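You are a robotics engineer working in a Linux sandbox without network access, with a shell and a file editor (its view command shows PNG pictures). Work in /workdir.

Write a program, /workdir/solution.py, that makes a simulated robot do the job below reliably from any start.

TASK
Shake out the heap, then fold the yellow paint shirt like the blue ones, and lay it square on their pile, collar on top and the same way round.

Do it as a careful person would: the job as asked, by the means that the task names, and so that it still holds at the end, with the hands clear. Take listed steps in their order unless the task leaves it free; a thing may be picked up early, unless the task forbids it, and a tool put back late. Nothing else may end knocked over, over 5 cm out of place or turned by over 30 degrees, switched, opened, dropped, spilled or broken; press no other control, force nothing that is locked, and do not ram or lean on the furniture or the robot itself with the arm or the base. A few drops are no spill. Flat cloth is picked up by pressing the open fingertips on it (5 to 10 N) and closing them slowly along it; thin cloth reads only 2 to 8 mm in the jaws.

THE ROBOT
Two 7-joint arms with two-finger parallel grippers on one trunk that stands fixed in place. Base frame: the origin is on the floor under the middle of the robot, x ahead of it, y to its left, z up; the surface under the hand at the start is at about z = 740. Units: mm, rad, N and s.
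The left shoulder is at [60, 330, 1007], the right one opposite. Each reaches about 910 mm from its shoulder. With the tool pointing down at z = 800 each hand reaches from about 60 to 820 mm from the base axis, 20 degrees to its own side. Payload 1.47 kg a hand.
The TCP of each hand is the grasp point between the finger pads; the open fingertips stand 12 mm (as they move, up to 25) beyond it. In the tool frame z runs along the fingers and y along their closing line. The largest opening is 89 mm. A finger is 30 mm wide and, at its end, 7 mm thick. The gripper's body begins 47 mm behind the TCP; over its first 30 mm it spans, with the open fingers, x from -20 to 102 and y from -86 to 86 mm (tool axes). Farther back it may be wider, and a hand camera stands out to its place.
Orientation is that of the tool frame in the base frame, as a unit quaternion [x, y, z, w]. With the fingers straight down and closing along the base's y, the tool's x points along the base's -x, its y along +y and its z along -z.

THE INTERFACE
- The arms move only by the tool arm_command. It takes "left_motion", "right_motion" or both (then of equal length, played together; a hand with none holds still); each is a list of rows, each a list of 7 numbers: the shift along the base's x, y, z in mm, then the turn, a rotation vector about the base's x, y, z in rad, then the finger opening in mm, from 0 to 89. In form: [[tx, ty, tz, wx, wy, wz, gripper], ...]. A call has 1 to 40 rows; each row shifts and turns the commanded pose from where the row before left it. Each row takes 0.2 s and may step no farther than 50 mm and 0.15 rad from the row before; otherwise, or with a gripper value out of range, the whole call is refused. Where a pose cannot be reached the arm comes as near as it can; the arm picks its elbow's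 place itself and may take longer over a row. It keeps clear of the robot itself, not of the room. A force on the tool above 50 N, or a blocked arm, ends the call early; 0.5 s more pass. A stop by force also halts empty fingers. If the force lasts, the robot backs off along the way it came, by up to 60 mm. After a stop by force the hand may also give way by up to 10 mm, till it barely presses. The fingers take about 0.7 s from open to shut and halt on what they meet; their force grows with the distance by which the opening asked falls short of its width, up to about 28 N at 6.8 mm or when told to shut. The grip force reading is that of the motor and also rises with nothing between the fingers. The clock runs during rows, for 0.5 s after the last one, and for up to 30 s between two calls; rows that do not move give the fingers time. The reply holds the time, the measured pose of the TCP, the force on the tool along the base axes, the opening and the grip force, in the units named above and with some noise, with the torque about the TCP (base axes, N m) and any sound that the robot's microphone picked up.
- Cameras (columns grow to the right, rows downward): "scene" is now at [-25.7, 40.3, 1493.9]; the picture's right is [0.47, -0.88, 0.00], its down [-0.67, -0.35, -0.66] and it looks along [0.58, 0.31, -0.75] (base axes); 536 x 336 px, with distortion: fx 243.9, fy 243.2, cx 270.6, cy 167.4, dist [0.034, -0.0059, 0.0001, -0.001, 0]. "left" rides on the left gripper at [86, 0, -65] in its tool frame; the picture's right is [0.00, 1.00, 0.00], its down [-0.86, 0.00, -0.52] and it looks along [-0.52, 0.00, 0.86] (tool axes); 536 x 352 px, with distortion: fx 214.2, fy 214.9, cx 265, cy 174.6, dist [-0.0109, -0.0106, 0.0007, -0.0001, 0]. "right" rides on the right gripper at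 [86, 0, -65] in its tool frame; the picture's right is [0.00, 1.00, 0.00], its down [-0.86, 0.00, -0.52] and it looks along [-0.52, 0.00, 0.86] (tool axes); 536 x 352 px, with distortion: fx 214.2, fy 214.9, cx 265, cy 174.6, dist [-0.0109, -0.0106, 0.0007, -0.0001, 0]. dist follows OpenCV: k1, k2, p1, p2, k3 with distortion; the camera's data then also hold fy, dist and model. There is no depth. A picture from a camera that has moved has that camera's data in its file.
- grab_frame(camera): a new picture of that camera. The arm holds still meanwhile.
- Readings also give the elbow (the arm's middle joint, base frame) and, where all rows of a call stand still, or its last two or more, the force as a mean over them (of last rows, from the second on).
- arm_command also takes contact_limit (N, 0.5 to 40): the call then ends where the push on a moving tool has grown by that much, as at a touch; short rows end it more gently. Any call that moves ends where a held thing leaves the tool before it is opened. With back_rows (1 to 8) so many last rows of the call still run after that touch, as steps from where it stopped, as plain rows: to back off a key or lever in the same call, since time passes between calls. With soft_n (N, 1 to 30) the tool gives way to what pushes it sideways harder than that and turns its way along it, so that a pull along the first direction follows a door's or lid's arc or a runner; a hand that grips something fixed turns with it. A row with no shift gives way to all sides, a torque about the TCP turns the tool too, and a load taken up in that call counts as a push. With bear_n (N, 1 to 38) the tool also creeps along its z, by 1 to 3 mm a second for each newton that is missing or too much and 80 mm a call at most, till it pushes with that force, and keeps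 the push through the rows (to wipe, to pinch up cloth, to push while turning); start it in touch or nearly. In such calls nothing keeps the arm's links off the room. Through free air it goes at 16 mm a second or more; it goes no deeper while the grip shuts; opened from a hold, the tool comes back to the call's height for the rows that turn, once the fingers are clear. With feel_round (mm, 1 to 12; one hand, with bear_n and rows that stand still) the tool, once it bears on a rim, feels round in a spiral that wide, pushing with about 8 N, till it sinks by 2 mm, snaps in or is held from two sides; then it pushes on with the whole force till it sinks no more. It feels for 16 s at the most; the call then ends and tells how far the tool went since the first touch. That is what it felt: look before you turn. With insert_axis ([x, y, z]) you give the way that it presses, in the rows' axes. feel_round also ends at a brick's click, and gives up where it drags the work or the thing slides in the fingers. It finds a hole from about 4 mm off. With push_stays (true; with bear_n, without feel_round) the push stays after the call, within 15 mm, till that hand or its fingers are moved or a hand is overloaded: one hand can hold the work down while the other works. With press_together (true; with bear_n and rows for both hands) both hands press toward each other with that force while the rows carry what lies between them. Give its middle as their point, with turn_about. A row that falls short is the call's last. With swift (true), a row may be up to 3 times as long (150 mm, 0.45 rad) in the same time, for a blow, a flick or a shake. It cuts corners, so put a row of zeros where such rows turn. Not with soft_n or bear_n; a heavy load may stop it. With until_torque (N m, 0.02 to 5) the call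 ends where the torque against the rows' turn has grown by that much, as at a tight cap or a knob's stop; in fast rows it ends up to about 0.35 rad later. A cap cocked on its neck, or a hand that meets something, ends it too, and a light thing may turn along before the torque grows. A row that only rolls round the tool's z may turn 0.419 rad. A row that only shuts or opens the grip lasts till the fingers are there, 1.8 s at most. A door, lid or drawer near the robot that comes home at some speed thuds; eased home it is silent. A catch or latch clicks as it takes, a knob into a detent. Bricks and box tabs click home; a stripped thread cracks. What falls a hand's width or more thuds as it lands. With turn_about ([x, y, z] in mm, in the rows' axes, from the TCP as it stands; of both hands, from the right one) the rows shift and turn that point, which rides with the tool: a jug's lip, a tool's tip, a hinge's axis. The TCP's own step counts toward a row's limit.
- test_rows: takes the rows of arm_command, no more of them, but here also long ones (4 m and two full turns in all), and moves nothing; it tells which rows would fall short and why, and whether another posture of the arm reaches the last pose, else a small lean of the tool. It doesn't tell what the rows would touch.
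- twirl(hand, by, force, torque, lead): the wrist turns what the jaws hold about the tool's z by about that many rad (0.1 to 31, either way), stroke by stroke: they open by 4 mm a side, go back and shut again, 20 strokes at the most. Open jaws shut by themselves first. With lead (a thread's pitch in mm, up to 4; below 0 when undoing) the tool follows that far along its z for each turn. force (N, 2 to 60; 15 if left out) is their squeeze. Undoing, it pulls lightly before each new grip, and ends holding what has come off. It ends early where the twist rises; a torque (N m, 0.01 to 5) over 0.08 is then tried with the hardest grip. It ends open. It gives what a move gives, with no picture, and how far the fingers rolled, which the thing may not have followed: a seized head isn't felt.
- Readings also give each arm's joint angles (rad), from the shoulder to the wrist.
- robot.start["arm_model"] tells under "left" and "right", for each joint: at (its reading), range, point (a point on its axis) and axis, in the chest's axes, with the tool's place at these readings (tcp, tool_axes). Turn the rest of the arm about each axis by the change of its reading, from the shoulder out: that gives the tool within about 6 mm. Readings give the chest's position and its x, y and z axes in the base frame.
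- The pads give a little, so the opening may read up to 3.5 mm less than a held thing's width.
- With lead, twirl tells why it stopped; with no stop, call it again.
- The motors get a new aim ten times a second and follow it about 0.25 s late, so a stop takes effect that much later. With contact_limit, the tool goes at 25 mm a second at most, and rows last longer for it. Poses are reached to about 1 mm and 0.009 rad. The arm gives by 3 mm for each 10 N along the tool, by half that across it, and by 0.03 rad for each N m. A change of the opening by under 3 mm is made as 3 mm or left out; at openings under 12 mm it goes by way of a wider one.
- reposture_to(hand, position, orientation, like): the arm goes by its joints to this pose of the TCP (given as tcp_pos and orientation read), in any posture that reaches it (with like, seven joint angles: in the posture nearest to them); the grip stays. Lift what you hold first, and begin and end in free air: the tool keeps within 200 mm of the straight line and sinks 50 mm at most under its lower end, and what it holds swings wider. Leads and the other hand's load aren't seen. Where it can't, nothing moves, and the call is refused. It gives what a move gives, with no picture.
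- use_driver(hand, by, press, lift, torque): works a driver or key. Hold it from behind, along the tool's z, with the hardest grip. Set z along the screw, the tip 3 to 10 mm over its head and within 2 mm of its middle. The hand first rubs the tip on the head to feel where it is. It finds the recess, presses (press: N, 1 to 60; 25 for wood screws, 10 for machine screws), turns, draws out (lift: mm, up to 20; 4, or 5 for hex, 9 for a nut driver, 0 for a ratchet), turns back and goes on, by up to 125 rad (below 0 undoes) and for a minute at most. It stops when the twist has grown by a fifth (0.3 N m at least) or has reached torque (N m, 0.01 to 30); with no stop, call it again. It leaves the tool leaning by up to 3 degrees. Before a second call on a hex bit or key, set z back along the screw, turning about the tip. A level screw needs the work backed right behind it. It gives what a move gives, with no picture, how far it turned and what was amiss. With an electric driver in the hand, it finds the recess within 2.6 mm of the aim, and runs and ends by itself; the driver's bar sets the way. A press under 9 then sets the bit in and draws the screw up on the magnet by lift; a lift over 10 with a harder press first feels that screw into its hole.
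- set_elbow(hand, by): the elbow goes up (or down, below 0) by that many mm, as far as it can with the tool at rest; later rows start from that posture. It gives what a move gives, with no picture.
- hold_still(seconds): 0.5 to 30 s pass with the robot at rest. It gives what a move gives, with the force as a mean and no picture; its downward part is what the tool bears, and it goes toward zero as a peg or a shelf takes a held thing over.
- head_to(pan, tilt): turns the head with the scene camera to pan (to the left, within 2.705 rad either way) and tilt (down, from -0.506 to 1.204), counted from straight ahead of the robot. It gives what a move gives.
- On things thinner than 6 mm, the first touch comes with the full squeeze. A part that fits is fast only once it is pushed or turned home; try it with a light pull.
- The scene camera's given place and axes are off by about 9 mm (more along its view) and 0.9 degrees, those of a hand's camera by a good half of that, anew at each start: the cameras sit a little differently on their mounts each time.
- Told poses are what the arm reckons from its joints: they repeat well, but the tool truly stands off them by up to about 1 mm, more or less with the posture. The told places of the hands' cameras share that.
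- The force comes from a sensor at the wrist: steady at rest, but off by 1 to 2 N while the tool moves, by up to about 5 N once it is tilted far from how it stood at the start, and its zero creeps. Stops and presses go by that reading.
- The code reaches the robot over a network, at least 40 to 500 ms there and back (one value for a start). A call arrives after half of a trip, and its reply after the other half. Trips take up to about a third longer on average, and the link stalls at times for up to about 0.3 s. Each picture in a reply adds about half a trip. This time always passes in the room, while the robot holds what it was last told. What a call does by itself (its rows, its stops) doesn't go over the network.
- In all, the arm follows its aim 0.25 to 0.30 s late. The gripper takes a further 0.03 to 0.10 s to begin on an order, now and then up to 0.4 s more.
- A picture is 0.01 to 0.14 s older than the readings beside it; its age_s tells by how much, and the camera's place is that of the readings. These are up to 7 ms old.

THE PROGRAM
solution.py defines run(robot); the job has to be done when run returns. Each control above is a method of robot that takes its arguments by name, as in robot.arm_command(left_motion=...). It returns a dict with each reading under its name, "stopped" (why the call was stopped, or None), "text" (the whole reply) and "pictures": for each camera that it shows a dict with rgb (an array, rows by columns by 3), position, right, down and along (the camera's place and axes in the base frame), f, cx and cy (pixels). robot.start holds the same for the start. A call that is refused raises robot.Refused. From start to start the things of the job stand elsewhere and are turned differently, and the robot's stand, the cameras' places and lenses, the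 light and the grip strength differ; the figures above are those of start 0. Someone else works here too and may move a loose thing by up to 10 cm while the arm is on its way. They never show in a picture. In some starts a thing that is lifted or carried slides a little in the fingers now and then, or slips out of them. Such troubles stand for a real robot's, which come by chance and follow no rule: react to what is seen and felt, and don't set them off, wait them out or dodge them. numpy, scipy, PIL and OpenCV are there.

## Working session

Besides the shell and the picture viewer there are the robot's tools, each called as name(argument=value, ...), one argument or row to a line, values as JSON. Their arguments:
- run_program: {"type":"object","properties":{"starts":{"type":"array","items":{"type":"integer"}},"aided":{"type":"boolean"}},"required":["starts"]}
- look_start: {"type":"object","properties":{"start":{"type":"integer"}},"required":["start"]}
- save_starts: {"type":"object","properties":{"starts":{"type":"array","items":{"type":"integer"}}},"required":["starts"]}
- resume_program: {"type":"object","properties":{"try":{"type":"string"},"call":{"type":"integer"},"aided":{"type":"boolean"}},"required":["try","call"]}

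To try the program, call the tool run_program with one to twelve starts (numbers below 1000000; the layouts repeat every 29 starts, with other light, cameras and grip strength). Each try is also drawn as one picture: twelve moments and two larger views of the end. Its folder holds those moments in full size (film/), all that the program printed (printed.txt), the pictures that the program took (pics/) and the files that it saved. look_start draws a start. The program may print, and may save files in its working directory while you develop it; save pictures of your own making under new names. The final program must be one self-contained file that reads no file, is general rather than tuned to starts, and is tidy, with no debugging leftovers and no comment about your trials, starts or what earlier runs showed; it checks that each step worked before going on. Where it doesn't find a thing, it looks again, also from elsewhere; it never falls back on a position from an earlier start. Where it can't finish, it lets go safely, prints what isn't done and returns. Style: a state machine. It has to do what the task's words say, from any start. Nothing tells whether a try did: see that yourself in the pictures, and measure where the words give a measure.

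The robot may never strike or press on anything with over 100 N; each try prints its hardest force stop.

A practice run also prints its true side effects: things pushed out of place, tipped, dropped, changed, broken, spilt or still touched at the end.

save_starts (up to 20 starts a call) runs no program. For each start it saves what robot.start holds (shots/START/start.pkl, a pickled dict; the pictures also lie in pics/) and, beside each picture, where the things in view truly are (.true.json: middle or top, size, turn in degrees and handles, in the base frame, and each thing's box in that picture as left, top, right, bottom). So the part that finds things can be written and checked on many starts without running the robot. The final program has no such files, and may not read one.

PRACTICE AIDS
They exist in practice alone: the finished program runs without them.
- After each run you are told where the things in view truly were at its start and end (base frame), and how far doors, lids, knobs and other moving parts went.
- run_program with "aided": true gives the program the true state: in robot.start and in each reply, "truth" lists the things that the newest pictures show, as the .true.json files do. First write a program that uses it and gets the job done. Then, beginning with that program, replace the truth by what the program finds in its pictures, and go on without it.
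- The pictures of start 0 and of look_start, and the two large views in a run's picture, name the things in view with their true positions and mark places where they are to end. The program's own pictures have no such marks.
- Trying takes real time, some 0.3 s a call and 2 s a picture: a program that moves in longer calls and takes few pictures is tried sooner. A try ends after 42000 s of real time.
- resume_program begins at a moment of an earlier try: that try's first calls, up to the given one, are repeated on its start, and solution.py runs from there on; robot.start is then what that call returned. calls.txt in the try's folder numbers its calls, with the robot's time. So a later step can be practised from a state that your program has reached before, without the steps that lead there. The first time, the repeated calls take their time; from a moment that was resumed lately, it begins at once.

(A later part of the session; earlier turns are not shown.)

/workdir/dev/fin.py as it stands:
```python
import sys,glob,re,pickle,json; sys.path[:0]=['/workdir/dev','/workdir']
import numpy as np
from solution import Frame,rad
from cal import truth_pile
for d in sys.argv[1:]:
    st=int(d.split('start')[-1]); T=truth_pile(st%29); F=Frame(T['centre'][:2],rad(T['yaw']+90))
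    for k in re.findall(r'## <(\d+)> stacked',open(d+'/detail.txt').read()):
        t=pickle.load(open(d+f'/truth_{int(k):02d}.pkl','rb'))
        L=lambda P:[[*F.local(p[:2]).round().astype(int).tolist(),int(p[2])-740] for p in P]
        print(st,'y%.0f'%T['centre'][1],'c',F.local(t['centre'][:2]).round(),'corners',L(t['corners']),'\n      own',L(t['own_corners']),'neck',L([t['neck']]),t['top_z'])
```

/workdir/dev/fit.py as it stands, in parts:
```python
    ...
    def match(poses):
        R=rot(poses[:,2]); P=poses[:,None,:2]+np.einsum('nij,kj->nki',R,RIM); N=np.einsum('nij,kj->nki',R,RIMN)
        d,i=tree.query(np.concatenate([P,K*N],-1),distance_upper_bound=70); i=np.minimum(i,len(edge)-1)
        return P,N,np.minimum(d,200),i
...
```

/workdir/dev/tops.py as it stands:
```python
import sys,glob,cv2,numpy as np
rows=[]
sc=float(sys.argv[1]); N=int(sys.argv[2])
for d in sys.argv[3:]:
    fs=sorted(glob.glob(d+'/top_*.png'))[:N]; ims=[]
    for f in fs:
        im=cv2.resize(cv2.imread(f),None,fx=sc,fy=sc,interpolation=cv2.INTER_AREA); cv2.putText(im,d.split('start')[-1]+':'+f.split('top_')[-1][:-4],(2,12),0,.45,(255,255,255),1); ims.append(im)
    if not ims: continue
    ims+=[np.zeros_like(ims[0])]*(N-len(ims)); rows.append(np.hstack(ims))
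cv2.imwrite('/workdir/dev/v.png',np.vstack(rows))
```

run_program(
  starts=[101,104,94,110,113,88,111,96,95,102,105,107],
  aided=true,
)

```text
start 101: the program ran to its end; ended at 216 s after 76 calls; force stops 0; side effects: none; picture: runs/011_start101/film.png
truly, at the start (base frame, mm): yellow paint shirt middle [522.0, 411.0, 772.0], its own corners (two of the hem, then the upper outer ends) [[601.0, 415.0, 741.0], [529.0, 407.0, 741.0], [473.0, 509.0, 741.0], [577.0, 334.0, 741.0]], the middle of its top edge [438.0, 433.0, 745.0], 20% lying open; folded paint shirt middle [425.0, 120.0, 771.0], turned -92.0 degrees; folded paint shirt middle [435.0, 121.0, 750.0], turned -95.0 degrees; shirt basket middle [741.0, 11.0, 782.0], turned -180.0 degrees; thin pin middle [336.0, 835.0, 774.0], turned 90.0 degrees
truly, at the end (base frame, mm): yellow paint shirt middle [451.0, 481.0, 755.0], its own corners (two of the hem, then the upper outer ends) [[512.0, 541.0, 742.0], [588.0, 663.0, 742.0], [403.0, 446.0, 757.0], [405.0, 297.0, 744.0]], the middle of its top edge [389.0, 435.0, 742.0], 47% lying open; folded paint shirt middle [425.0, 120.0, 771.0], turned -92.0 degrees; folded paint shirt middle [435.0, 121.0, 750.0], turned -95.0 degrees
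Not done: the yellow shirt does not lie neatly folded and square on the pile.
survey shake_out shake lay_by_ends lay_by_side lay_by_side lay_by_side lay_by_side lay_by_side lay_by_side shake_out shake give_up

start 104: the program ran to its end; ended at 165 s after 74 calls; force stops 0; side effects: none; picture: runs/011_start104/film.png
truly, at the start (base frame, mm): yellow paint shirt middle [478.0, 429.0, 772.0], its own corners (two of the hem, then the upper outer ends) [[399.0, 425.0, 741.0], [471.0, 433.0, 741.0], [527.0, 331.0, 741.0], [423.0, 506.0, 741.0]], the middle of its top edge [562.0, 407.0, 745.0], 20% lying open; folded paint shirt middle [360.0, 92.0, 771.0], turned -81.0 degrees; folded paint shirt middle [371.0, 103.0, 750.0], turned -84.0 degrees; shirt basket middle [686.0, 6.0, 782.0], turned -180.0 degrees; thin pin middle [286.0, 835.0, 774.0], turned 90.0 degrees; thick pin middle [364.0, 835.0, 774.0], turned 90.0 degrees; thick pin middle [325.0, 836.0, 774.0], turned 90.0 degrees
truly, at the end (base frame, mm): yellow paint shirt middle [348.0, 92.0, 795.0], its own corners (two of the hem, then the upper outer ends) [[415.0, 195.0, 783.0], [425.0, 48.0, 783.0], [398.0, 132.0, 790.0], [360.0, 61.0, 791.0]], the middle of its top edge [467.0, 115.0, 783.0], 29% lying open; folded paint shirt middle [360.0, 92.0, 771.0], turned -81.0 degrees; folded paint shirt middle [371.0, 103.0, 750.0], turned -84.0 degrees
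On the pile: 187 x 226 mm, edges within 7 mm, 5 mm sticking out.
Done.
survey shake_out shake lay_by_ends lay_by_side lay_by_side fold_far_side fold_in_half stack hanging laid inspect

start 94: the program ran to its end; ended at 237 s after 99 calls; force stops 10, the hardest at 115 N; side effects: shirt pile was pushed out of place; shirt pile was pushed out of place; picture: runs/011_start94/film.png
truly, at the start (base frame, mm): yellow paint shirt middle [478.0, 429.0, 772.0], its own corners (two of the hem, then the upper outer ends) [[399.0, 425.0, 741.0], [471.0, 433.0, 741.0], [527.0, 331.0, 741.0], [423.0, 506.0, 741.0]], the middle of its top edge [562.0, 407.0, 745.0], 20% lying open; folded paint shirt middle [361.0, 88.0, 771.0], turned -92.0 degrees; folded paint shirt middle [371.0, 89.0, 750.0], turned -95.0 degrees; shirt basket middle [695.0, 27.0, 782.0], turned 179.0 degrees
truly, at the end (base frame, mm): yellow paint shirt middle [408.0, 493.0, 747.0], its own corners (two of the hem, then the upper outer ends) [[513.0, 493.0, 749.0], [370.0, 690.0, 753.0], [627.0, 557.0, 746.0], [243.0, 275.0, 765.0]], the middle of its top edge [476.0, 344.0, 745.0], 60% lying open; folded paint shirt middle [345.0, -36.0, 750.0], turned -88.0 degrees; folded paint shirt middle [305.0, 148.0, 761.0], turned -98.0 degrees
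fold_in_half broke off: stopped in row 6 (right hand): the force on the tool passed its limit at 74 N (the reading
fold_in_half broke off: stopped in row 6 (right hand): the force on the tool passed its limit at 88 N (the reading
fold_in_half broke off: stopped in row 6 (right hand): the force on the tool passed its limit at 92 N (the reading
fold_in_half broke off: stopped in row 6 (right hand): the force on the tool passed its limit at 115 N (the readin
fold_in_half broke off: stopped in row 6 (right hand): the force on the tool passed its limit at 108 N (the readin
fold_in_half broke off: stopped in row 6 (right hand): the force on the tool passed its limit at 102 N (the readin
fold_in_half broke off: stopped in row 6 (right hand): the force on the tool passed its limit at 108 N (the readin
fold_in_half broke off: stopped in row 6 (right hand): the force on the tool passed its limit at 81 N (the reading
fold_in_half broke off: stopped in row 6 (left hand): the force on the tool passed its limit at 69 N (the readings
fold_in_half broke off: stopped in row 6 (right hand): the force on the tool passed its limit at 96 N (the reading
fold_in_half broke off: stopped in row 9 (right hand): the held thing left the tool; the commanded pose is now the
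fold_in_half broke off: the cloth is not in the right hand
The strip is untidy: 182 x 389 mm, 12 mm sticking out.
Not done: the yellow shirt does not lie neatly folded and square on the pile.
survey shake_out shake lay_by_ends lay_by_side lay_by_side fold_far_side fold_in_half recover fold_in_half recover fold_in_half recover fold_in_half recover fold_in_half recover fold_in_half recover fold_in_half recover fold_in_half recover fold_in_half recover fold_in_half recover fold_in_half recover fold_in_half recover fold_in_half start_over shake_out shake lay_by_ends lay_by_ends give_up

start 110: the program ran to its end; ended at 276 s after 95 calls; force stops 0; side effects: none; picture: runs/011_start110/film.png
truly, at the start (base frame, mm): yellow paint shirt middle [528.0, 429.0, 772.0], its own corners (two of the hem, then the upper outer ends) [[449.0, 425.0, 741.0], [521.0, 433.0, 741.0], [577.0, 331.0, 741.0], [473.0, 506.0, 741.0]], the middle of its top edge [612.0, 407.0, 745.0], 20% lying open; folded paint shirt middle [419.0, 89.0, 771.0], turned -76.0 degrees; folded paint shirt middle [429.0, 101.0, 750.0], turned -79.0 degrees; shirt basket middle [740.0, -5.0, 782.0], turned -180.0 degrees; thin pin middle [336.0, 835.0, 774.0], turned 90.0 degrees; thick pin middle [375.0, 836.0, 774.0], turned 90.0 degrees; thick pin middle [414.0, 835.0, 774.0], turned 90.0 degrees
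truly, at the end (base frame, mm): yellow paint shirt middle [399.0, 80.0, 797.0], its own corners (two of the hem, then the upper outer ends) [[476.0, 166.0, 790.0], [456.0, 32.0, 793.0], [447.0, 129.0, 802.0], [425.0, 45.0, 799.0]], the middle of its top edge [511.0, 100.0, 783.0], 27% lying open; folded paint shirt middle [415.0, 88.0, 771.0], turned -76.0 degrees; folded paint shirt middle [425.0, 100.0, 750.0], turned -79.0 degrees
On the pile: 185 x 225 mm, edges within 12 mm, 9 mm sticking out.
Done.
survey shake_out shake shake_out shake lay_by_ends lay_by_ends lay_by_ends shake_out shake lay_by_ends lay_by_side lay_by_side fold_far_side fold_in_half stack hanging laid inspect

start 113: the program ran to its end; ended at 220 s after 79 calls; force stops 1, the hardest at 116 N; side effects: none; picture: runs/011_start113/film.png
truly, at the start (base frame, mm): yellow paint shirt middle [472.0, 411.0, 772.0], its own corners (two of the hem, then the upper outer ends) [[551.0, 415.0, 741.0], [479.0, 407.0, 741.0], [423.0, 509.0, 741.0], [527.0, 334.0, 741.0]], the middle of its top edge [388.0, 433.0, 745.0], 20% lying open; folded paint shirt middle [369.0, 85.0, 771.0], turned -72.0 degrees; folded paint shirt middle [378.0, 95.0, 750.0], turned -74.0 degrees; shirt basket middle [697.0, 10.0, 782.0], turned 179.0 degrees
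truly, at the end (base frame, mm): yellow paint shirt middle [405.0, 471.0, 747.0], its own corners (two of the hem, then the upper outer ends) [[501.0, 273.0, 742.0], [358.0, 254.0, 746.0], [428.0, 592.0, 754.0], [598.0, 529.0, 741.0]], the middle of its top edge [391.0, 655.0, 743.0], 65% lying open; folded paint shirt middle [369.0, 85.0, 771.0], turned -72.0 degrees; folded paint shirt middle [378.0, 95.0, 750.0], turned -74.0 degrees
The folded shirt is untidy: 194 x 246 mm, 29 mm sticking out.
shake_out broke off: stopped in row 3 (left hand): the force on the tool passed its limit at 116 N (the reading
shake_out broke off: stopped in row 2 (right hand): the arm was blocked (hand on the other arm); the commanded 
Not done: the yellow shirt does not lie neatly folded and square on the pile.
survey shake_out shake lay_by_ends lay_by_side lay_by_side fold_far_side fold_in_half stack start_over shake_out recover shake_out recover shake_out shake shake_out shake lay_by_ends lay_by_side give_up

start 88: the program ran to its end; ended at 156 s after 59 calls; force stops 0; side effects: none; picture: runs/011_start88/film.png
truly, at the start (base frame, mm): yellow paint shirt middle [472.0, 361.0, 772.0], its own corners (two of the hem, then the upper outer ends) [[551.0, 365.0, 741.0], [479.0, 357.0, 741.0], [423.0, 459.0, 741.0], [527.0, 284.0, 741.0]], the middle of its top edge [388.0, 383.0, 745.0], 20% lying open; folded paint shirt middle [361.0, 65.0, 771.0], turned -78.0 degrees; folded paint shirt middle [371.0, 78.0, 750.0], turned -80.0 degrees; shirt basket middle [690.0, -41.0, 782.0], turned 178.0 degrees; thick pin middle [364.0, 785.0, 774.0], turned 90.0 degrees; thick pin middle [325.0, 786.0, 774.0], turned 90.0 degrees; thin pin middle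 [286.0, 785.0, 774.0], turned 90.0 degrees; thin pin middle [405.0, 826.0, 774.0], turned 90.0 degrees; thin pin middle [365.0, 826.0, 774.0], turned 90.0 degrees; pin block middle [345.0, 805.0, 753.0], turned -90.0 degrees; clamp knob middle [485.0, 805.0, 749.0], turned 90.0 degrees; guide peg middle [324.0, 825.0, 765.0], turned 90.0 degrees; thick pin middle [285.0, 826.0, 774.0], turned 90.0 degrees
truly, at the end (base frame, mm): yellow paint shirt middle [351.0, 66.0, 798.0], its own corners (two of the hem, then the upper outer ends) [[407.0, 171.0, 782.0], [434.0, 46.0, 790.0], [393.0, 124.0, 810.0], [362.0, 45.0, 794.0]], the middle of its top edge [460.0, 90.0, 783.0], 27% lying open; folded paint shirt middle [361.0, 65.0, 771.0], turned -78.0 degrees; folded paint shirt middle [371.0, 78.0, 750.0], turned -80.0 degrees
On the pile: 184 x 223 mm, edges within 7 mm, 7 mm sticking out.
Done.
survey shake_out shake lay_by_ends lay_by_side lay_by_side fold_far_side fold_in_half stack hanging laid inspect

start 111: the program ran to its end; ended at 190 s after 77 calls; force stops 0; side effects: none; picture: runs/011_start111/film.png
truly, at the start (base frame, mm): yellow paint shirt middle [478.0, 329.0, 772.0], its own corners (two of the hem, then the upper outer ends) [[399.0, 325.0, 741.0], [471.0, 333.0, 741.0], [527.0, 231.0, 741.0], [423.0, 406.0, 741.0]], the middle of its top edge [562.0, 307.0, 745.0], 20% lying open; folded paint shirt middle [355.0, -112.0, 771.0], turned -88.0 degrees; folded paint shirt middle [365.0, -108.0, 750.0], turned -91.0 degrees; thick pin middle [364.0, 735.0, 774.0], turned 90.0 degrees; thick pin middle [325.0, 736.0, 774.0], turned 90.0 degrees; thin pin middle [286.0, 735.0, 774.0], turned 90.0 degrees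; thin pin middle [405.0, 776.0, 774.0], turned 90.0 degrees; thin pin middle [365.0, 776.0, 774.0], turned 90.0 degrees; pin block middle [345.0, 755.0, 753.0], turned -90.0 degrees; thick pin middle [285.0, 776.0, 774.0], turned 90.0 degrees; guide peg middle [324.0, 775.0, 765.0], turned 90.0 degrees; clamp knob middle [485.0, 755.0, 749.0], turned 90.0 degrees
truly, at the end (base frame, mm): yellow paint shirt middle [342.0, -112.0, 796.0], its own corners (two of the hem, then the upper outer ends) [[417.0, -8.0, 764.0], [399.0, -180.0, 798.0], [394.0, -75.0, 799.0], [393.0, -133.0, 787.0]], the middle of its top edge [453.0, -135.0, 783.0], 29% lying open; folded paint shirt middle [355.0, -112.0, 771.0], turned -88.0 degrees
On the pile: 188 x 231 mm, edges within 18 mm, 20 mm sticking out.
Not done: the yellow shirt does not lie neatly folded and square on the pile.
survey shake_out shake lay_by_ends lay_by_side lay_by_side lay_by_side lay_by_side fold_far_side fold_in_half stack hanging laid inspect start_over give_up

start 96: the program ran to its end; ended at 141 s after 59 calls; force stops 0; side effects: none; picture: runs/011_start96/film.png
truly, at the start (base frame, mm): yellow paint shirt middle [622.0, 361.0, 772.0], its own corners (two of the hem, then the upper outer ends) [[701.0, 366.0, 741.0], [629.0, 357.0, 741.0], [572.0, 459.0, 741.0], [677.0, 284.0, 741.0]], the middle of its top edge [538.0, 383.0, 745.0], 20% lying open; folded paint shirt middle [513.0, -38.0, 771.0], turned -98.0 degrees; folded paint shirt middle [523.0, -41.0, 750.0], turned -101.0 degrees; thin pin middle [436.0, 785.0, 774.0], turned 90.0 degrees; thick pin middle [475.0, 786.0, 774.0], turned 90.0 degrees
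truly, at the end (base frame, mm): yellow paint shirt middle [481.0, -24.0, 798.0], its own corners (two of the hem, then the upper outer ends) [[597.0, 2.0, 783.0], [575.0, -67.0, 787.0], [515.0, 21.0, 812.0], [465.0, -72.0, 794.0]], the middle of its top edge [587.0, -46.0, 783.0], 24% lying open; folded paint shirt middle [511.0, -37.0, 771.0], turned -98.0 degrees; folded paint shirt middle [521.0, -40.0, 750.0], turned -101.0 degrees
On the pile: 165 x 207 mm, edges within 27 mm, 5 mm sticking out.
Not done: the yellow shirt does not lie neatly folded and square on the pile.
survey shake_out shake lay_by_ends lay_by_side lay_by_side fold_far_side fold_in_half stack hanging laid inspect start_over give_up

start 95: the program ran to its end; ended at 218 s after 92 calls; force stops 0; side effects: none; picture: runs/011_start95/film.png
truly, at the start (base frame, mm): yellow paint shirt middle [522.0, 411.0, 772.0], its own corners (two of the hem, then the upper outer ends) [[601.0, 416.0, 741.0], [529.0, 407.0, 741.0], [472.0, 509.0, 741.0], [577.0, 334.0, 741.0]], the middle of its top edge [438.0, 433.0, 745.0], 20% lying open; folded paint shirt middle [397.0, 62.0, 771.0], turned -85.0 degrees; folded paint shirt middle [409.0, 69.0, 750.0], turned -87.0 degrees; shirt basket middle [742.0, 1.0, 782.0], turned -179.0 degrees
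truly, at the end (base frame, mm): yellow paint shirt middle [383.0, 57.0, 794.0], its own corners (two of the hem, then the upper outer ends) [[471.0, 124.0, 791.0], [462.0, 31.0, 788.0], [425.0, 94.0, 799.0], [406.0, 22.0, 790.0]], the middle of its top edge [501.0, 73.0, 783.0], 28% lying open; folded paint shirt middle [397.0, 62.0, 771.0], turned -85.0 degrees; folded paint shirt middle [409.0, 69.0, 750.0], turned -87.0 degrees
On the pile: 182 x 226 mm, edges within 8 mm, 6 mm sticking out.
Done.
survey shake_out shake lay_by_ends lay_by_side lay_by_side lay_by_side lay_by_side fold_far_side fold_in_half stack hanging laid inspect

start 102: the program ran to its end; ended at 217 s after 79 calls; force stops 0; side effects: none; picture: runs/011_start102/film.png
truly, at the start (base frame, mm): yellow paint shirt middle [522.0, 411.0, 772.0], its own corners (two of the hem, then the upper outer ends) [[601.0, 415.0, 741.0], [529.0, 407.0, 741.0], [473.0, 509.0, 741.0], [577.0, 334.0, 741.0]], the middle of its top edge [438.0, 433.0, 745.0], 20% lying open; folded paint shirt middle [422.0, 42.0, 771.0], turned -87.0 degrees; folded paint shirt middle [434.0, 48.0, 750.0], turned -89.0 degrees; shirt basket middle [740.0, -5.0, 782.0], turned 180.0 degrees; thick pin middle [414.0, 835.0, 774.0], turned 90.0 degrees; thick pin middle [375.0, 836.0, 774.0], turned 90.0 degrees; thin pin middle [336.0, 835.0, 774.0], turned 90.0 degrees
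truly, at the end (base frame, mm): yellow paint shirt middle [413.0, 413.0, 747.0], its own corners (two of the hem, then the upper outer ends) [[347.0, 193.0, 745.0], [548.0, 216.0, 744.0], [609.0, 466.0, 749.0], [407.0, 524.0, 761.0]], the middle of its top edge [393.0, 594.0, 742.0], 71% lying open; folded paint shirt middle [422.0, 42.0, 771.0], turned -87.0 degrees; folded paint shirt middle [434.0, 48.0, 750.0], turned -89.0 degrees
Not done: the yellow shirt does not lie neatly folded and square on the pile.
survey shake_out shake lay_by_ends lay_by_ends lay_by_ends shake_out shake shake_out shake lay_by_ends lay_by_side lay_by_side lay_by_side give_up

start 105: the program ran to its end; ended at 215 s after 78 calls; force stops 0; side effects: none; picture: runs/011_start105/film.png
truly, at the start (base frame, mm): yellow paint shirt middle [522.0, 411.0, 772.0], its own corners (two of the hem, then the upper outer ends) [[601.0, 416.0, 741.0], [529.0, 407.0, 741.0], [472.0, 509.0, 741.0], [577.0, 334.0, 741.0]], the middle of its top edge [438.0, 433.0, 745.0], 20% lying open; folded paint shirt middle [418.0, 61.0, 771.0], turned -97.0 degrees; folded paint shirt middle [428.0, 57.0, 750.0], turned -99.0 degrees
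truly, at the end (base frame, mm): yellow paint shirt middle [402.0, 63.0, 797.0], its own corners (two of the hem, then the upper outer ends) [[491.0, 125.0, 783.0], [462.0, 13.0, 783.0], [459.0, 86.0, 798.0], [405.0, 26.0, 796.0]], the middle of its top edge [523.0, 50.0, 783.0], 28% lying open; folded paint shirt middle [416.0, 61.0, 771.0], turned -97.0 degrees; folded paint shirt middle [426.0, 58.0, 750.0], turned -99.0 degrees
On the pile: 185 x 231 mm, edges within 9 mm, 3 mm sticking out.
Done.
survey shake_out shake lay_by_ends lay_by_side lay_by_side lay_by_side lay_by_side fold_far_side fold_in_half stack hanging laid inspect

start 107: the program ran to its end; ended at 141 s after 59 calls; force stops 0; side effects: none; picture: runs/011_start107/film.png
truly, at the start (base frame, mm): yellow paint shirt middle [528.0, 379.0, 772.0], its own corners (two of the hem, then the upper outer ends) [[449.0, 375.0, 741.0], [521.0, 383.0, 741.0], [577.0, 281.0, 741.0], [473.0, 456.0, 741.0]], the middle of its top edge [612.0, 357.0, 745.0], 20% lying open; folded paint shirt middle [412.0, -4.0, 771.0], turned -86.0 degrees; folded paint shirt middle [424.0, 2.0, 750.0], turned -89.0 degrees; thin pin middle [336.0, 785.0, 774.0], turned 90.0 degrees; thick pin middle [375.0, 786.0, 774.0], turned 90.0 degrees; thick pin middle [414.0, 785.0, 774.0], turned 90.0 degrees; shirt basket middle [740.0, -55.0, 782.0], turned -180.0 degrees; thin pin middle [415.0, 826.0, 774.0], turned 90.0 degrees; thin pin middle [455.0, 826.0, 774.0], turned 90.0 degrees; thick pin middle [335.0, 826.0, 774.0], turned 90.0 degrees; guide peg middle [374.0, 825.0, 765.0], turned 90.0 degrees; pin block middle [395.0, 805.0, 753.0], turned -90.0 degrees
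truly, at the end (base frame, mm): yellow paint shirt middle [396.0, -2.0, 795.0], its own corners (two of the hem, then the upper outer ends) [[484.0, 58.0, 783.0], [474.0, -30.0, 791.0], [464.0, 43.0, 800.0], [414.0, -59.0, 799.0]], the middle of its top edge [512.0, 16.0, 783.0], 28% lying open; folded paint shirt middle [408.0, -4.0, 771.0], turned -86.0 degrees; folded paint shirt middle [421.0, 3.0, 750.0], turned -89.0 degrees
On the pile: 173 x 229 mm, edges within 6 mm, 9 mm sticking out.
Done.
survey shake_out shake lay_by_ends lay_by_side lay_by_side fold_far_side fold_in_half stack hanging laid inspect
```

```bash
cd /workdir; grep -n "" runs/011_start94/detail.txt | sed -n '/## *table/p;/fold_far_side/,$p' | cut -c1-190 | head -48
```

```text
7:##  table {'front': 204.0, 'pile': [364.0, 89.0], 'basket_side': 144.0, 'woodwork_side': 828.0, 'spread_from': 259.0, 'fold_from': 247.0}
124:##  fold_far_side
125:[35] pinch real 2230 clock 97.6 rows 7 
126:      l [610.4, 491.7, 771.2] F [0.1, -0.5, 0.5] w 45.6 0.1 q [-0.1, 0.61, -0.21, 1.8, 0.18, 0.74, 1.22]
127:      r [554.6, 227.9, 774.3] F [0.2, 0.4, 0.5] w 47.2 0.0 q [0.63, 1.15, 0.34, 0.92, -0.14, 0.93, -0.8]
128:      own [[556, 207, 742], [318, 198, 755], [416, 535, 747], [613, 494, 748]] neck [374.0, 594.0, 742.0] open 0.72 top 774.0
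129:[36] pinch real 2289 clock 100.1 rows 9 
130:      l [591.8, 491.1, 767.1] F [1.6, 0.1, 6.4] w 3.1 27.6 q [-0.1, 0.57, -0.21, 1.89, 0.18, 0.69, 1.2]
131:      r [535.8, 230.8, 769.4] F [1.3, 0.6, 6.1] w 2.4 27.9 q [0.63, 1.08, 0.34, 1.06, -0.14, 0.84, -0.77]
132:      own [[538, 214, 745], [320, 197, 756], [421, 536, 747], [592, 495, 749]] neck [380.0, 596.0, 742.0] open 0.71 top 774.0
133:[37] fold_far_side real 2418 clock 104.5 rows 17 
134:      l [321.0, 479.6, 780.5] F [1.0, -0.8, 0.4] w 30.0 0.1 q [-0.16, -0.15, -0.39, 2.84, -0.14, 0.45, 1.21]
135:      r [385.9, 214.7, 778.8] F [0.5, 0.1, 0.3] w 30.4 0.1 q [0.83, 0.81, 0.27, 1.45, -0.24, 0.93, -0.46]
136:      own [[408, 187, 753], [318, 198, 756], [409, 537, 748], [324, 480, 755]] neck [377.0, 597.0, 742.0] open 0.5 top 772.0
137:##  fold_in_half
138:[38] look real 2450 clock 107.7 rows 9 
139:      l [324.9, 388.5, 1143.3] F [0.3, -0.1, 0.2] w 88.8 0.1 q [0.31, -0.99, -0.28, 2.33, -0.27, 1.47, 0.1]
140:      r [370.1, -169.1, 1034.3] F [0.3, 0.5, 0.1] w 46.4 0.1 q [0.37, -0.44, 0.09, 2.27, 0.04, 1.31, -0.44]
141:      own [[411, 186, 751], [318, 198, 756], [410, 537, 747], [329, 479, 756]] neck [377.0, 597.0, 742.0] open 0.5 top 774.0
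142:## <5> strip 180 x 422 bulge 6 fill 0.97 [[-94.0, 90.0], [-92.0, 92.0], [-91.0, 91.0], [-91.0, 91.0], [-87.0, 85.0]]
143:[40] pinch real 2466 clock 110.0 rows 6 stopped in row 6 (right hand): the force on the tool passed 
144:      l [462.4, 188.5, 805.2] F [0.6, -0.8, 0.5] w 46.4 0.2 q [0.48, 0.32, -0.17, 2.1, 0.11, 1.03, 0.28]
145:      r [316.7, 180.7, 808.3] F [0.4, 0.1, 0.7] w 46.8 0.5 q [0.83, 0.5, 0.39, 1.95, -0.83, 0.71, 1.77]
146:      own [[410, 187, 750], [318, 198, 756], [410, 537, 747], [329, 479, 756]] neck [377.0, 597.0, 742.0] open 0.5 top 774.0
147:##  interrupted stopped in row 6 (right hand): the force on the tool passed its limit at 74 N (the readings are from after the stop); the commanded pose is now the measured one
148:##  recover
149:##  fold_in_half
150:[41] look real 2481 clock 112.8 rows 7 
151:      l [327.3, 394.9, 1142.6] F [0.6, 0.0, 0.2] w 88.8 0.2 q [0.3, -0.98, -0.29, 2.33, -0.27, 1.46, 0.07]
152:      r [369.1, -169.3, 1034.2] F [0.4, 0.2, 0.0] w 46.4 0.1 q [0.86, -0.47, -0.32, 2.27, -0.14, 1.32, -0.26]
153:      own [[410, 187, 750], [318, 198, 756], [410, 537, 747], [329, 479, 756]] neck [377.0, 597.0, 742.0] open 0.5 top 774.0
154:## <6> strip 180 x 421 bulge 5 fill 0.97 [[-95.0, 90.0], [-93.0, 92.0], [-91.0, 93.0], [-91.0, 91.0], [-86.0, 86.0]]
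155:[43] pinch real 2510 clock 115.0 rows 6 stopped in row 6 (right hand): the force on the tool passed 
156:      l [461.5, 192.9, 803.7] F [0.3, -0.5, -1.4] w 46.4 0.1 q [0.48, 0.33, -0.18, 2.1, 0.12, 1.03, 0.26]
157:      r [315.6, 185.0, 807.6] F [1.2, 0.6, 1.2] w 46.4 0.0 q [1.12, 0.47, 0.07, 1.95, -0.64, 0.63, 1.65]
158:      own [[410, 188, 750], [318, 198, 756], [410, 537, 747], [329, 479, 756]] neck [377.0, 597.0, 742.0] open 0.5 top 774.0
159:##  interrupted stopped in row 6 (right hand): the force on the tool passed its limit at 88 N (the readings are from after the stop); the commanded pose is now the measured one
160:##  recover
161:##  fold_in_half
162:[44] look real 2537 clock 117.2 rows 7 
163:      l [326.4, 398.1, 1143.9] F [0.4, -0.9, 0.2] w 88.8 0.0 q [0.3, -0.99, -0.3, 2.32, -0.29, 1.46, 0.09]
164:      r [369.1, -170.3, 1034.0] F [0.2, 0.3, 0.2] w 46.8 0.1 q [0.98, -0.49, -0.41, 2.27, -0.19, 1.33, -0.21]
165:      own [[410, 188, 750], [318, 198, 756], [410, 537, 747], [329, 479, 756]] neck [377.0, 597.0, 742.0] open 0.5 top 774.0
166:## <7> strip 180 x 422 bulge 5 fill 0.97 [[-95.0, 89.0], [-93.0, 92.0], [-90.0, 93.0], [-92.0, 90.0], [-85.0, 85.0]]
167:[46] pinch real 2573 clock 119.3 rows 6 stopped in row 6 (right hand): the force on the tool passed 
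168:      l [463.0, 195.9, 804.7] F [1.0, -0.1, -0.7] w 46.0 0.0 q [0.49, 0.32, -0.2, 2.1, 0.12, 1.03, 0.26]
169:      r [315.2, 187.3, 807.9] F [0.2, 0.1, 1.8] w 46.8 0.7 q [1.22, 0.48, -0.03, 1.95, -0.56, 0.62, 1.6]
170:      own [[411, 188, 750], [318, 198, 756], [410, 537, 747], [329, 479, 756]] neck [377.0, 597.0, 742.0] open 0.5 top 774.0
```

```bash
cd /workdir; grep -n "" runs/011_start113/detail.txt | sed -n '/## *table/p;/> strip/,$p' | cut -c1-190 | head -52; python3 dev/tops.py 0.42 7 runs/011_start{94,113}
```

```text
7:##  table {'front': 196.0, 'pile': [372.0, 91.0], 'basket_side': 128.0, 'woodwork_side': 826.0, 'spread_from': 288.0, 'fold_from': 276.0}
142:## <5> strip 168 x 424 bulge 11 fill 1.00 [[-81.0, 77.0], [-82.0, 84.0], [-84.0, 85.0], [-89.0, 90.0], [-95.0, 89.0]]
143:[40] pinch real 2692 clock 118.0 rows 7 
144:      l [428.0, 248.3, 778.2] F [0.4, 0.0, 0.7] w 45.5 0.0 q [2.3, -0.5, -2.07, 2.29, -0.52, 0.98, 0.56]
145:      r [297.1, 258.0, 779.3] F [-0.6, -0.1, -0.1] w 46.8 0.1 q [1.08, 0.73, 0.25, 1.62, -0.76, 0.8, 1.85]
146:      own [[391, 252, 755], [360, 267, 747], [438, 604, 747], [342, 557, 762]] neck [389.0, 669.0, 742.0] open 0.5 top 775.0
147:[41] pinch real 2800 clock 120.5 rows 9 
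148:      l [428.0, 269.0, 772.3] F [1.3, -0.9, 5.6] w 2.8 27.3 q [2.26, -0.5, -2.08, 2.31, -0.56, 0.96, 0.53]
149:      r [305.2, 280.1, 770.5] F [-0.2, -2.0, 7.1] w 6.5 4.9 q [1.1, 0.82, 0.23, 1.5, -0.75, 0.83, 1.84]
150:      own [[399, 265, 759], [361, 269, 747], [437, 598, 746], [341, 551, 762]] neck [388.0, 664.0, 742.0] open 0.47 top 775.0
151:[42] fold_in_half real 3013 clock 126.4 rows 22 
152:      l [439.9, 443.5, 796.3] F [0.0, -0.1, 1.2] w 2.8 27.4 q [1.62, -1.09, -1.66, 2.16, -1.07, 1.5, 0.46]
153:      r [304.2, 439.1, 789.3] F [-0.7, -0.8, 0.5] w 2.8 28.1 q [1.3, 1.18, 0.1, 0.91, -0.9, 0.68, 1.99]
154:      own [[407, 439, 783], [359, 457, 778], [420, 426, 743], [326, 377, 758]] neck [369.0, 490.0, 742.0] open 0.26 top 789.0
155:##  stack
156:[43] look real 3102 clock 128.6 rows 11 
157:      l [440.3, 442.7, 836.7] F [0.3, -0.1, 0.6] w 43.5 0.0 q [1.59, -1.04, -1.58, 2.14, -0.99, 1.55, 0.43]
158:      r [304.9, 439.7, 794.7] F [-0.5, -0.8, 0.8] w 43.5 0.0 q [1.3, 1.18, 0.1, 0.91, -0.9, 0.68, 1.98]
159:      own [[403, 487, 754], [364, 473, 757], [420, 426, 744], [327, 375, 758]] neck [369.0, 490.0, 742.0] open 0.26 top 788.0
160:## <6> parcel 194 x 246 bulge 29 fill 0.89 [325. 267.] 73 pile [369.  90.] 17
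161:##  start_over
162:##  shake_out
163:[45] pinch real 3187 clock 130.7 rows 5 stopped in row 3 (left hand): the force on the tool passed i
164:      l [366.5, 385.0, 851.6] F [1.6, 1.8, 0.1] w 46.8 0.0 q [1.36, -1.29, -1.31, 2.5, -1.09, 1.64, 0.98]
165:      own [[403, 487, 754], [364, 473, 756], [420, 426, 744], [326, 376, 758]] neck [369.0, 490.0, 742.0] open 0.26 top 787.0
166:##  interrupted stopped in row 3 (left hand): the force on the tool passed its limit at 116 N (the readings are from after the stop) (hand on the other arm); the commanded pose is now th
167:##  recover
168:##  assess
169:[46] look real 3286 clock 133.1 rows 9 
170:      l [367.1, 384.0, 864.0] F [3.2, -1.0, 7.9] w 43.5 0.1 q [1.37, -1.28, -1.27, 2.48, -1.06, 1.66, 0.97]
171:      r [303.5, 439.7, 829.5] F [-3.7, 0.5, -6.7] w 43.5 0.0 q [0.88, 1.69, 1.78, 0.95, -2.44, 1.42, 1.9]
172:      own [[403, 487, 754], [364, 473, 756], [420, 426, 744], [326, 376, 758]] neck [369.0, 490.0, 742.0] open 0.26 top 787.0
173:##  shares [1.   0.91 0.   0.  ] near [53. 36. 37. -0. -0.]
174:## <7> score 0.19 area 42948 print 0 heading 91
175:##  shake_out
176:[48] pinch real 3293 clock 134.8 rows 4 stopped in row 2 (right hand): the arm was blocked (hand on 
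177:      l [368.9, 381.0, 867.5] F [5.8, -0.6, 1.3] w 46.8 0.1 q [1.36, -1.27, -1.26, 2.48, -1.04, 1.64, 1.02]
178:      own [[403, 487, 754], [364, 473, 756], [420, 426, 744], [326, 376, 758]] neck [369.0, 490.0, 742.0] open 0.26 top 787.0
179:##  interrupted stopped in row 2 (right hand): the arm was blocked (hand on the other arm); the commanded pose is now the measured one
180:##  recover
181:##  assess
182:[49] look real 3299 clock 137.3 rows 9 
183:      l [396.0, 507.0, 1262.2] F [0.1, -0.2, 0.0] w 88.8 0.1 q [1.4, -1.07, -0.6, 1.56, -0.95, 2.09, 0.35]
184:      r [367.1, -171.4, 1036.9] F [-0.1, 0.7, -0.1] w 46.8 0.1 q [-0.52, 1.74, 2.51, 2.11, -1.15, 2.44, 0.84]
185:      own [[403, 487, 754], [364, 473, 756], [420, 426, 744], [326, 376, 758]] neck [369.0, 490.0, 742.0] open 0.26 top 787.0
186:##  shares [0.47 0.   0.   0.  ] near [148. 153. 129.  -0.  -0.]
187:## <8> score 0.17 area 37416 print 0 heading 88
188:##  shake_out
189:[51] pinch real 3329 clock 140.3 rows 7 
190:      l [300.0, 311.3, 773.4] F [0.2, -1.0, 5.0] w 46.5 0.7 q [1.18, -1.19, -1.45, 2.93, -1.37, 1.22, 1.7]
191:      own [[403, 487, 753], [363, 472, 756], [420, 426, 744], [324, 376, 757]] neck [369.0, 490.0, 742.0] open 0.26 top 788.0
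192:[52] pinch real 3531 clock 143.8 rows 9 
```

View /workdir/dev/v.png

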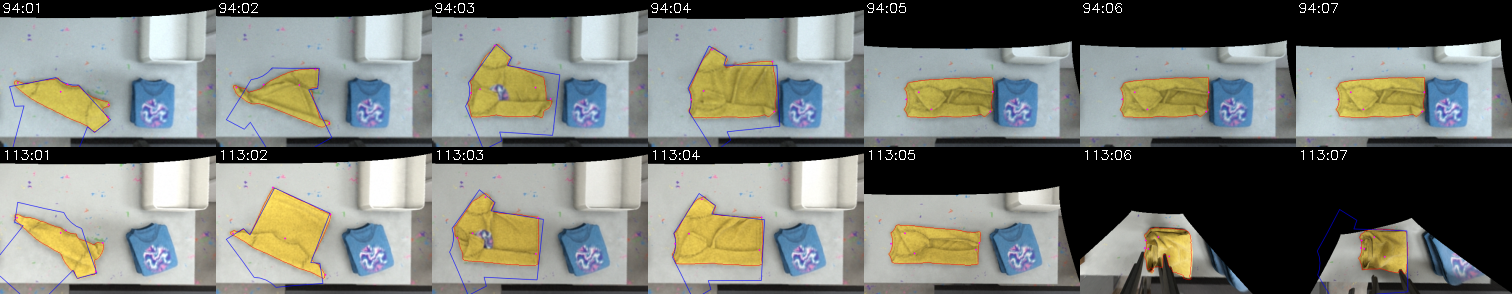

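```bash
cd /workdir; cat > dev/post.py <<'EOF'
import sys,re,numpy as np
for d in sys.argv[1:]:
    L=open(d+'/detail.txt').read().split('\n'); o={'l':[],'r':[]}
    for i,l in enumerate(L):
        if re.match(r'\[\d+\] look',l):
            for k in (1,2):
                m=re.match(r' +([lr]) .* q (\[.*\])',L[i+k])
                if m: q=eval(m.group(2)); o[m.group(1)].append('%.1f'%q[2])
    print(d.split('start')[-1],'L3:',' '.join(o['l']),' R3:',' '.join(o['r']))
EOF
python3 dev/post.py runs/011_start* runs/010_start{72,84,30,67,82}; grep -A1 "^\[" runs/011_start113/detail.txt | grep -v "^--" | paste - - | awk '{print $1,$2,$0}' | sed -E 's/^(\S+ \S+) .* l (\[[^]]*\]).* q (.*)/\1 \2 \3/' | sed -n 1,27p | cut -c1-110
```

```text
101 L3: 0.2 -0.0 -0.1 -0.3 -0.5 -0.7 -0.9 -2.5 -2.5 -2.4  R3: 0.0 0.0 -0.1 -0.1 -0.1 -0.2 -0.5 -0.6 -0.7 -0.7
102 L3: 0.4 0.1 0.1 0.1 0.1 -0.1 -0.0 0.0 -0.1 -0.3 -0.6  R3: 0.0 0.1 0.1 0.1 0.1 0.1 0.1 0.1 0.2 0.2 0.1
104 L3: 0.3 0.1 0.1 -0.3 -0.4 -0.4 -0.1 0.2 -0.2 0.1 0.2 -0.1 0.2 0.4  R3: 0.2 0.2 0.2 0.2 0.1 0.0 -0.1 0.8 0.8 0.8 0.8 0.8 0.8 0.7
105 L3: 0.1 -0.2 -0.2 -0.4 -0.6 -0.8 -0.8 -0.5 -0.3 -0.3 -0.4 -0.4 -0.3  R3: 0.1 0.1 0.1 -0.0 -0.0 -0.1 -0.2 -0.3 -0.3 0.4 0.4 0.4 0.3
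107 L3: 0.1 0.1 0.0 -0.2 -0.4 -0.3 -0.1 0.1 -0.2 0.0 0.1  R3: 0.1 0.1 0.1 0.1 0.1 0.2 0.0 0.5 0.6 0.6 0.4
110 L3: 0.1 -0.3 -0.1 -0.2 -0.1 -0.2 -0.1 -0.1 -0.2 -0.4 -0.4 -0.0 0.1 -0.2 0.0 0.2  R3: 0.1 0.1 0.1 0.1 0.1 0.1 0.1 0.1 0.2 0.2 0.0 -0.1 2.6 2.6 2.6 2.6
111 L3: 0.0 -0.0 -0.1 -0.2 -0.3 -0.4 -0.5 -2.9 -2.6 -1.8 -2.3 -2.0 -1.7  R3: 0.0 0.0 0.2 0.0 -0.1 -0.1 -0.1 -0.0 -0.1 -0.7 -0.6 -0.7 -0.8
113 L3: 0.1 -0.3 -0.7 -0.7 -0.7 -0.5 -1.6 -1.3 -0.6 -0.6 -0.6 -0.6 -0.6  R3: 0.2 0.2 0.2 0.1 0.0 -0.1 0.1 1.8 2.5 2.5 2.5 2.5 2.4
88 L3: -0.0 -0.3 -0.3 -0.5 -0.6 -0.5 -0.2 -0.0 -0.3 -0.1 -0.0  R3: 0.3 0.3 0.3 0.2 0.1 0.1 -0.1 0.7 0.8 0.8 0.7
94 L3: 0.2 -0.0 -0.0 -0.1 -0.3 -0.3 -0.3 -0.3 -0.3 -0.3 -0.3 -0.3 -0.3 -0.4 -0.4 -0.4 -0.4 -0.4 -0.5 -0.6 -0.3  R3: 0.1 0.1 0.1 0.2 0.2 0.1 -0.3 -0.4 -0.5 -0.6 -0.6 -0.7 -0.8 -0.9 -0.9 -0.9 -0.9 -0.9 -0.9 -0.5 -0.6
95 L3: 0.0 -0.3 -0.2 -0.4 -0.6 -0.7 -0.8 -0.5 -0.2 -0.1 -0.3 -0.2 -0.1 -0.3 -0.1 0.0  R3: 0.0 0.0 0.1 0.1 -0.0 -0.1 -0.2 -0.2 -0.2 0.5 0.6 0.6 0.4 0.5 0.5 0.4
96 L3: 0.1 0.1 0.1 -0.2 -0.3 -0.5 -0.3 -0.2 -0.4 -0.3 -0.2  R3: 0.1 0.1 0.1 0.1 0.0 -0.1 -0.2 0.4 0.6 0.5 0.3
72 L3: 0.0 -0.3 -0.2 -0.2 -0.2 -0.3 -0.3 -0.3 -0.3 -0.2 0.0  R3: 0.0 0.0 0.0 0.0 0.0 0.0 0.0 0.0 0.0 0.0 0.0
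84 L3: 0.3 -0.2 -0.1 -0.0 0.1 -0.7 -0.7 -0.7 -0.7 -0.7 -0.7  R3: 0.1 0.1 0.1 0.1 0.1 0.1 0.1 0.1 0.1 0.1 0.1
30 L3: 0.1 -0.3 -0.3 -0.3 -0.3 -0.6 -0.6 -0.6 -0.6 -0.6  R3: 0.0 0.0 0.0 0.0 0.0 0.0 0.0 0.1 0.1 0.1
67 L3: 0.1 0.0 0.0 -0.2 -0.1 -0.2 -0.2 -0.4 -0.5 -0.4  R3: -0.0 -0.0 0.1 0.0 0.1 -0.1 -0.1 -0.2 -0.3 -0.3
82 L3: 0.3 0.3 0.2 -0.0 0.0 -0.1 -0.2 -0.2 -0.4 -0.4 -0.1 0.2  R3: 0.0 0.0 0.2 0.1 0.1 0.1 0.1 0.1 0.0 0.1 -0.0 -0.7
[1] look [452.3, 300.0, 1262.6] [-0.05, -0.38, 0.1, 1.65, 0.02, 1.56, 0.04]
[3] pinch [423.4, 504.1, 771.2] [-0.46, 0.17, 0.01, 2.5, 0.0, 0.48, 1.17]
[4] pinch [425.2, 505.0, 766.8] [-0.46, 0.18, 0.01, 2.49, 0.01, 0.46, 1.17]
[5] shake [348.3, 311.2, 1353.2] [-0.02, -0.82, 0.05, 1.83, 0.01, 1.43, 0.21]
[6] shake [513.6, 700.6, 783.6] [-0.35, 0.66, -0.39, 1.72, 0.32, 0.83, -0.72]
[7] look [399.1, 507.0, 1262.2] [-0.14, -0.4, -0.3, 1.64, 0.01, 1.6, -0.44]
[9] pinch [510.7, 710.0, 771.3] [1.77, -0.87, -2.3, 1.68, -0.77, 0.96, 0.63]
[10] pinch [511.3, 710.6, 765.2] [1.77, -0.88, -2.31, 1.67, -0.78, 0.95, 0.64]
[11] hold_up [626.6, 582.5, 1113.6] [2.14, -0.63, -2.1, 1.03, -0.58, 1.6, 0.93]
[12] hold_up [637.6, 609.7, 1113.7] [2.1, -0.64, -2.09, 1.04, -0.61, 1.51, 0.91]
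[14] lay_by_ends [443.9, 711.6, 782.0] [1.53, -0.76, -2.21, 1.91, -0.78, 0.88, 0.82]
[15] look [398.2, 508.2, 1262.3] [0.7, -0.65, -0.7, 1.62, -0.41, 1.69, -0.07]
[17] pinch [238.0, 283.4, 770.8] [0.99, -1.15, -1.3, 3.15, -1.31, 1.14, 0.57]
[18] pinch [247.2, 302.1, 769.4] [0.93, -1.13, -1.33, 3.12, -1.33, 1.13, 0.49]
[19] hold_up [615.0, 544.1, 1282.5] [2.04, -0.87, -1.07, 0.97, -1.41, 1.87, -1.82]
[20] hold_up [617.4, 611.7, 1280.0] [1.98, -0.9, -1.11, 0.95, -1.45, 1.78, -1.88]
[22] lay_by_side [213.6, 632.7, 866.3] [0.51, -1.71, -1.2, 2.51, -1.35, 1.9, -1.72]
[23] lay_by_side [441.1, 625.5, 783.0] [1.25, -1.63, -1.48, 2.08, -1.58, 1.67, -1.43]
[24] look [398.4, 506.6, 1263.0] [1.15, -0.9, -0.7, 1.58, -0.74, 1.9, 0.2]
[26] pinch [620.7, 543.4, 770.6] [2.02, -1.04, -2.1, 1.59, -0.99, 1.12, 1.64]
[27] pinch [602.3, 546.4, 767.8] [1.95, -1.01, -2.09, 1.68, -1.0, 1.08, 1.66]
[28] hold_up [612.3, 544.4, 1279.4] [1.89, -0.51, -1.64, 1.02, -0.73, 1.55, 1.18]
[29] hold_up [613.8, 584.4, 1278.7] [1.85, -0.53, -1.66, 1.03, -0.76, 1.49, 1.16]
[31] lay_by_side [213.2, 602.3, 866.8] [0.2, -1.07, -1.18, 2.65, -1.01, 1.29, 1.27]
[32] lay_by_side [440.1, 595.7, 784.0] [1.32, -0.86, -1.85, 2.19, -1.07, 0.99, 1.65]
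[33] look [398.8, 507.2, 1263.4] [1.14, -0.89, -0.7, 1.57, -0.74, 1.9, 0.19]
[35] pinch [600.1, 538.1, 770.7] [1.96, -0.99, -2.1, 1.7, -0.97, 1.07, 1.7]
```

```bash
cd /workdir; ls runs/011_start113 runs/011_start113/film; sed -n 48,62p runs/011_start113/calls.txt | cut -c1-330; cat runs/011_start113/printed.txt | cut -c1-300; ls runs/011_start113/pics | grep left.png | tr '\n' ' '
```

```text
runs/011_start113:
calls.txt
detail.txt
film
film.png
pics
printed.txt
scene_012.png
scene_020.png
scene_029.png
scene_066.png
scene_074.png
solution.py
top_01.png
top_02.png
top_03.png
top_04.png
top_05.png
top_06.png
top_07.png
top_08.png
top_09.png
top_10.png
top_11.png
top_12.png
truth_01.pkl
truth_02.pkl
truth_03.pkl
truth_04.pkl
truth_05.pkl
truth_06.pkl
truth_07.pkl
truth_08.pkl
truth_09.pkl
truth_10.pkl
truth_11.pkl
truth_12.pkl

runs/011_start113/film:
00_0s.png
01_21s.png
02_43s.png
03_59s.png
04_71s.png
05_90s.png
06_99s.png
07_121s.png
08_147s.png
09_179s.png
10_199s.png
11_220s.png
48 134.8 s arm_command
49 137.3 s arm_command
50 137.5 s grab_frame
51 140.3 s arm_command
52 143.8 s arm_command
53 147.2 s arm_command
54 150.5 s arm_command
55 153.5 s arm_command
56 153.7 s grab_frame
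57 156.3 s arm_command
58 164.4 s arm_command
59 167.9 s arm_command
60 172.0 s arm_command
61 175.5 s arm_command
62 175.6 s grab_frame
The folded shirt is untidy: 194 x 246 mm, 29 mm sticking out.
shake_out broke off: stopped in row 3 (left hand): the force on the tool passed its limit at 116 N (the reading
shake_out broke off: stopped in row 2 (right hand): the arm was blocked (hand on the other arm); the commanded 
Not done: the yellow shirt does not lie neatly folded and square on the pile.
survey shake_out shake lay_by_ends lay_by_side lay_by_side fold_far_side fold_in_half stack start_over shake_out recover shake_out recover shake_out shake shake_out shake lay_by_ends lay_by_side give_up
000_left.png 002_left.png 011_left.png 023_left.png 036_left.png 048_left.png 055_left.png 062_left.png 065_left.png 069_left.png 076_left.png 084_left.png 094_left.png 105_left.png 
```

```bash
cd /workdir; python3 dev/fin.py runs/011_start{104,110,88,111,96,95,105,107} | cut -c1-150; python3 dev/pileview.py runs/011_start{104,110,88,111,96,95,105,107}; for s in 104 95; do grep -E "^##  views|own" runs/011_start$s/detail.txt | grep -B1 views | grep -o "top [0-9.]*" | tr '\n' ' '; done
```

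```text
104 y92 c [ -2. -12.] corners [[-90, -103, 58], [90, -92, 52], [85, 101, 47], [-82, 96, 56]] 
      own [[-94, 70, 43], [54, 54, 43], [-31, 44, 52], [31, -2, 51]] neck [[-6, 107, 43]] 819.0
110 y89 c [  4. -22.] corners [[-80, -104, 53], [80, -113, 63], [102, 85, 48], [-72, 92, 68]] 
      own [[-61, 74, 50], [64, 22, 53], [-32, 37, 62], [44, -5, 59]] neck [[12, 92, 43]] 822.0
88 y66 c [ -2. -10.] corners [[-79, -103, 59], [89, -98, 60], [95, 94, 40], [-84, 99, 51]] 
      own [[-93, 67, 42], [35, 67, 50], [-50, 43, 70], [21, -3, 54]] neck [[-3, 102, 43]] 821.0
111 y-112 c [ -0. -13.] corners [[76, -116, 60], [109, 69, 34], [-77, 102, 69], [-90, -93, 60]] 
      own [[-102, 66, 24], [69, 42, 58], [-36, 40, 59], [22, 37, 47]] neck [[26, 97, 43]] 823.0
96 y-38 c [ -9. -34.] corners [[72, -123, 55], [77, 56, 62], [-81, 74, 57], [-89, -117, 60]] 
      own [[-51, 78, 43], [20, 65, 47], [-59, -6, 72], [40, -43, 54]] neck [[-2, 74, 43]] 822.0
95 y61 c [  3. -14.] corners [[-89, -104, 58], [89, -107, 51], [97, 89, 48], [-73, 105, 51]] 
      own [[-55, 78, 51], [35, 58, 53], [-30, 32, 61], [39, 6, 51]] neck [[-2, 101, 43]] 817.0
105 y61 c [ -0. -16.] corners [[88, -107, 61], [98, 99, 43], [-76, 102, 53], [-94, -99, 64]] 
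      own [[-72, 65, 43], [42, 50, 43], [-30, 38, 58], [36, -9, 56]] neck [[-2, 106, 43]] 822.0
107 y-4 c [ -3. -16.] corners [[-84, -110, 57], [77, -109, 56], [97, 90, 46], [-84, 101, 46]] 
      own [[-57, 76, 43], [30, 60, 51], [-43, 55, 60], [55, -2, 59]] neck [[-13, 101, 43]] 816.0
top 819.0 top 819.0 top 817.0 top 816.0 
```

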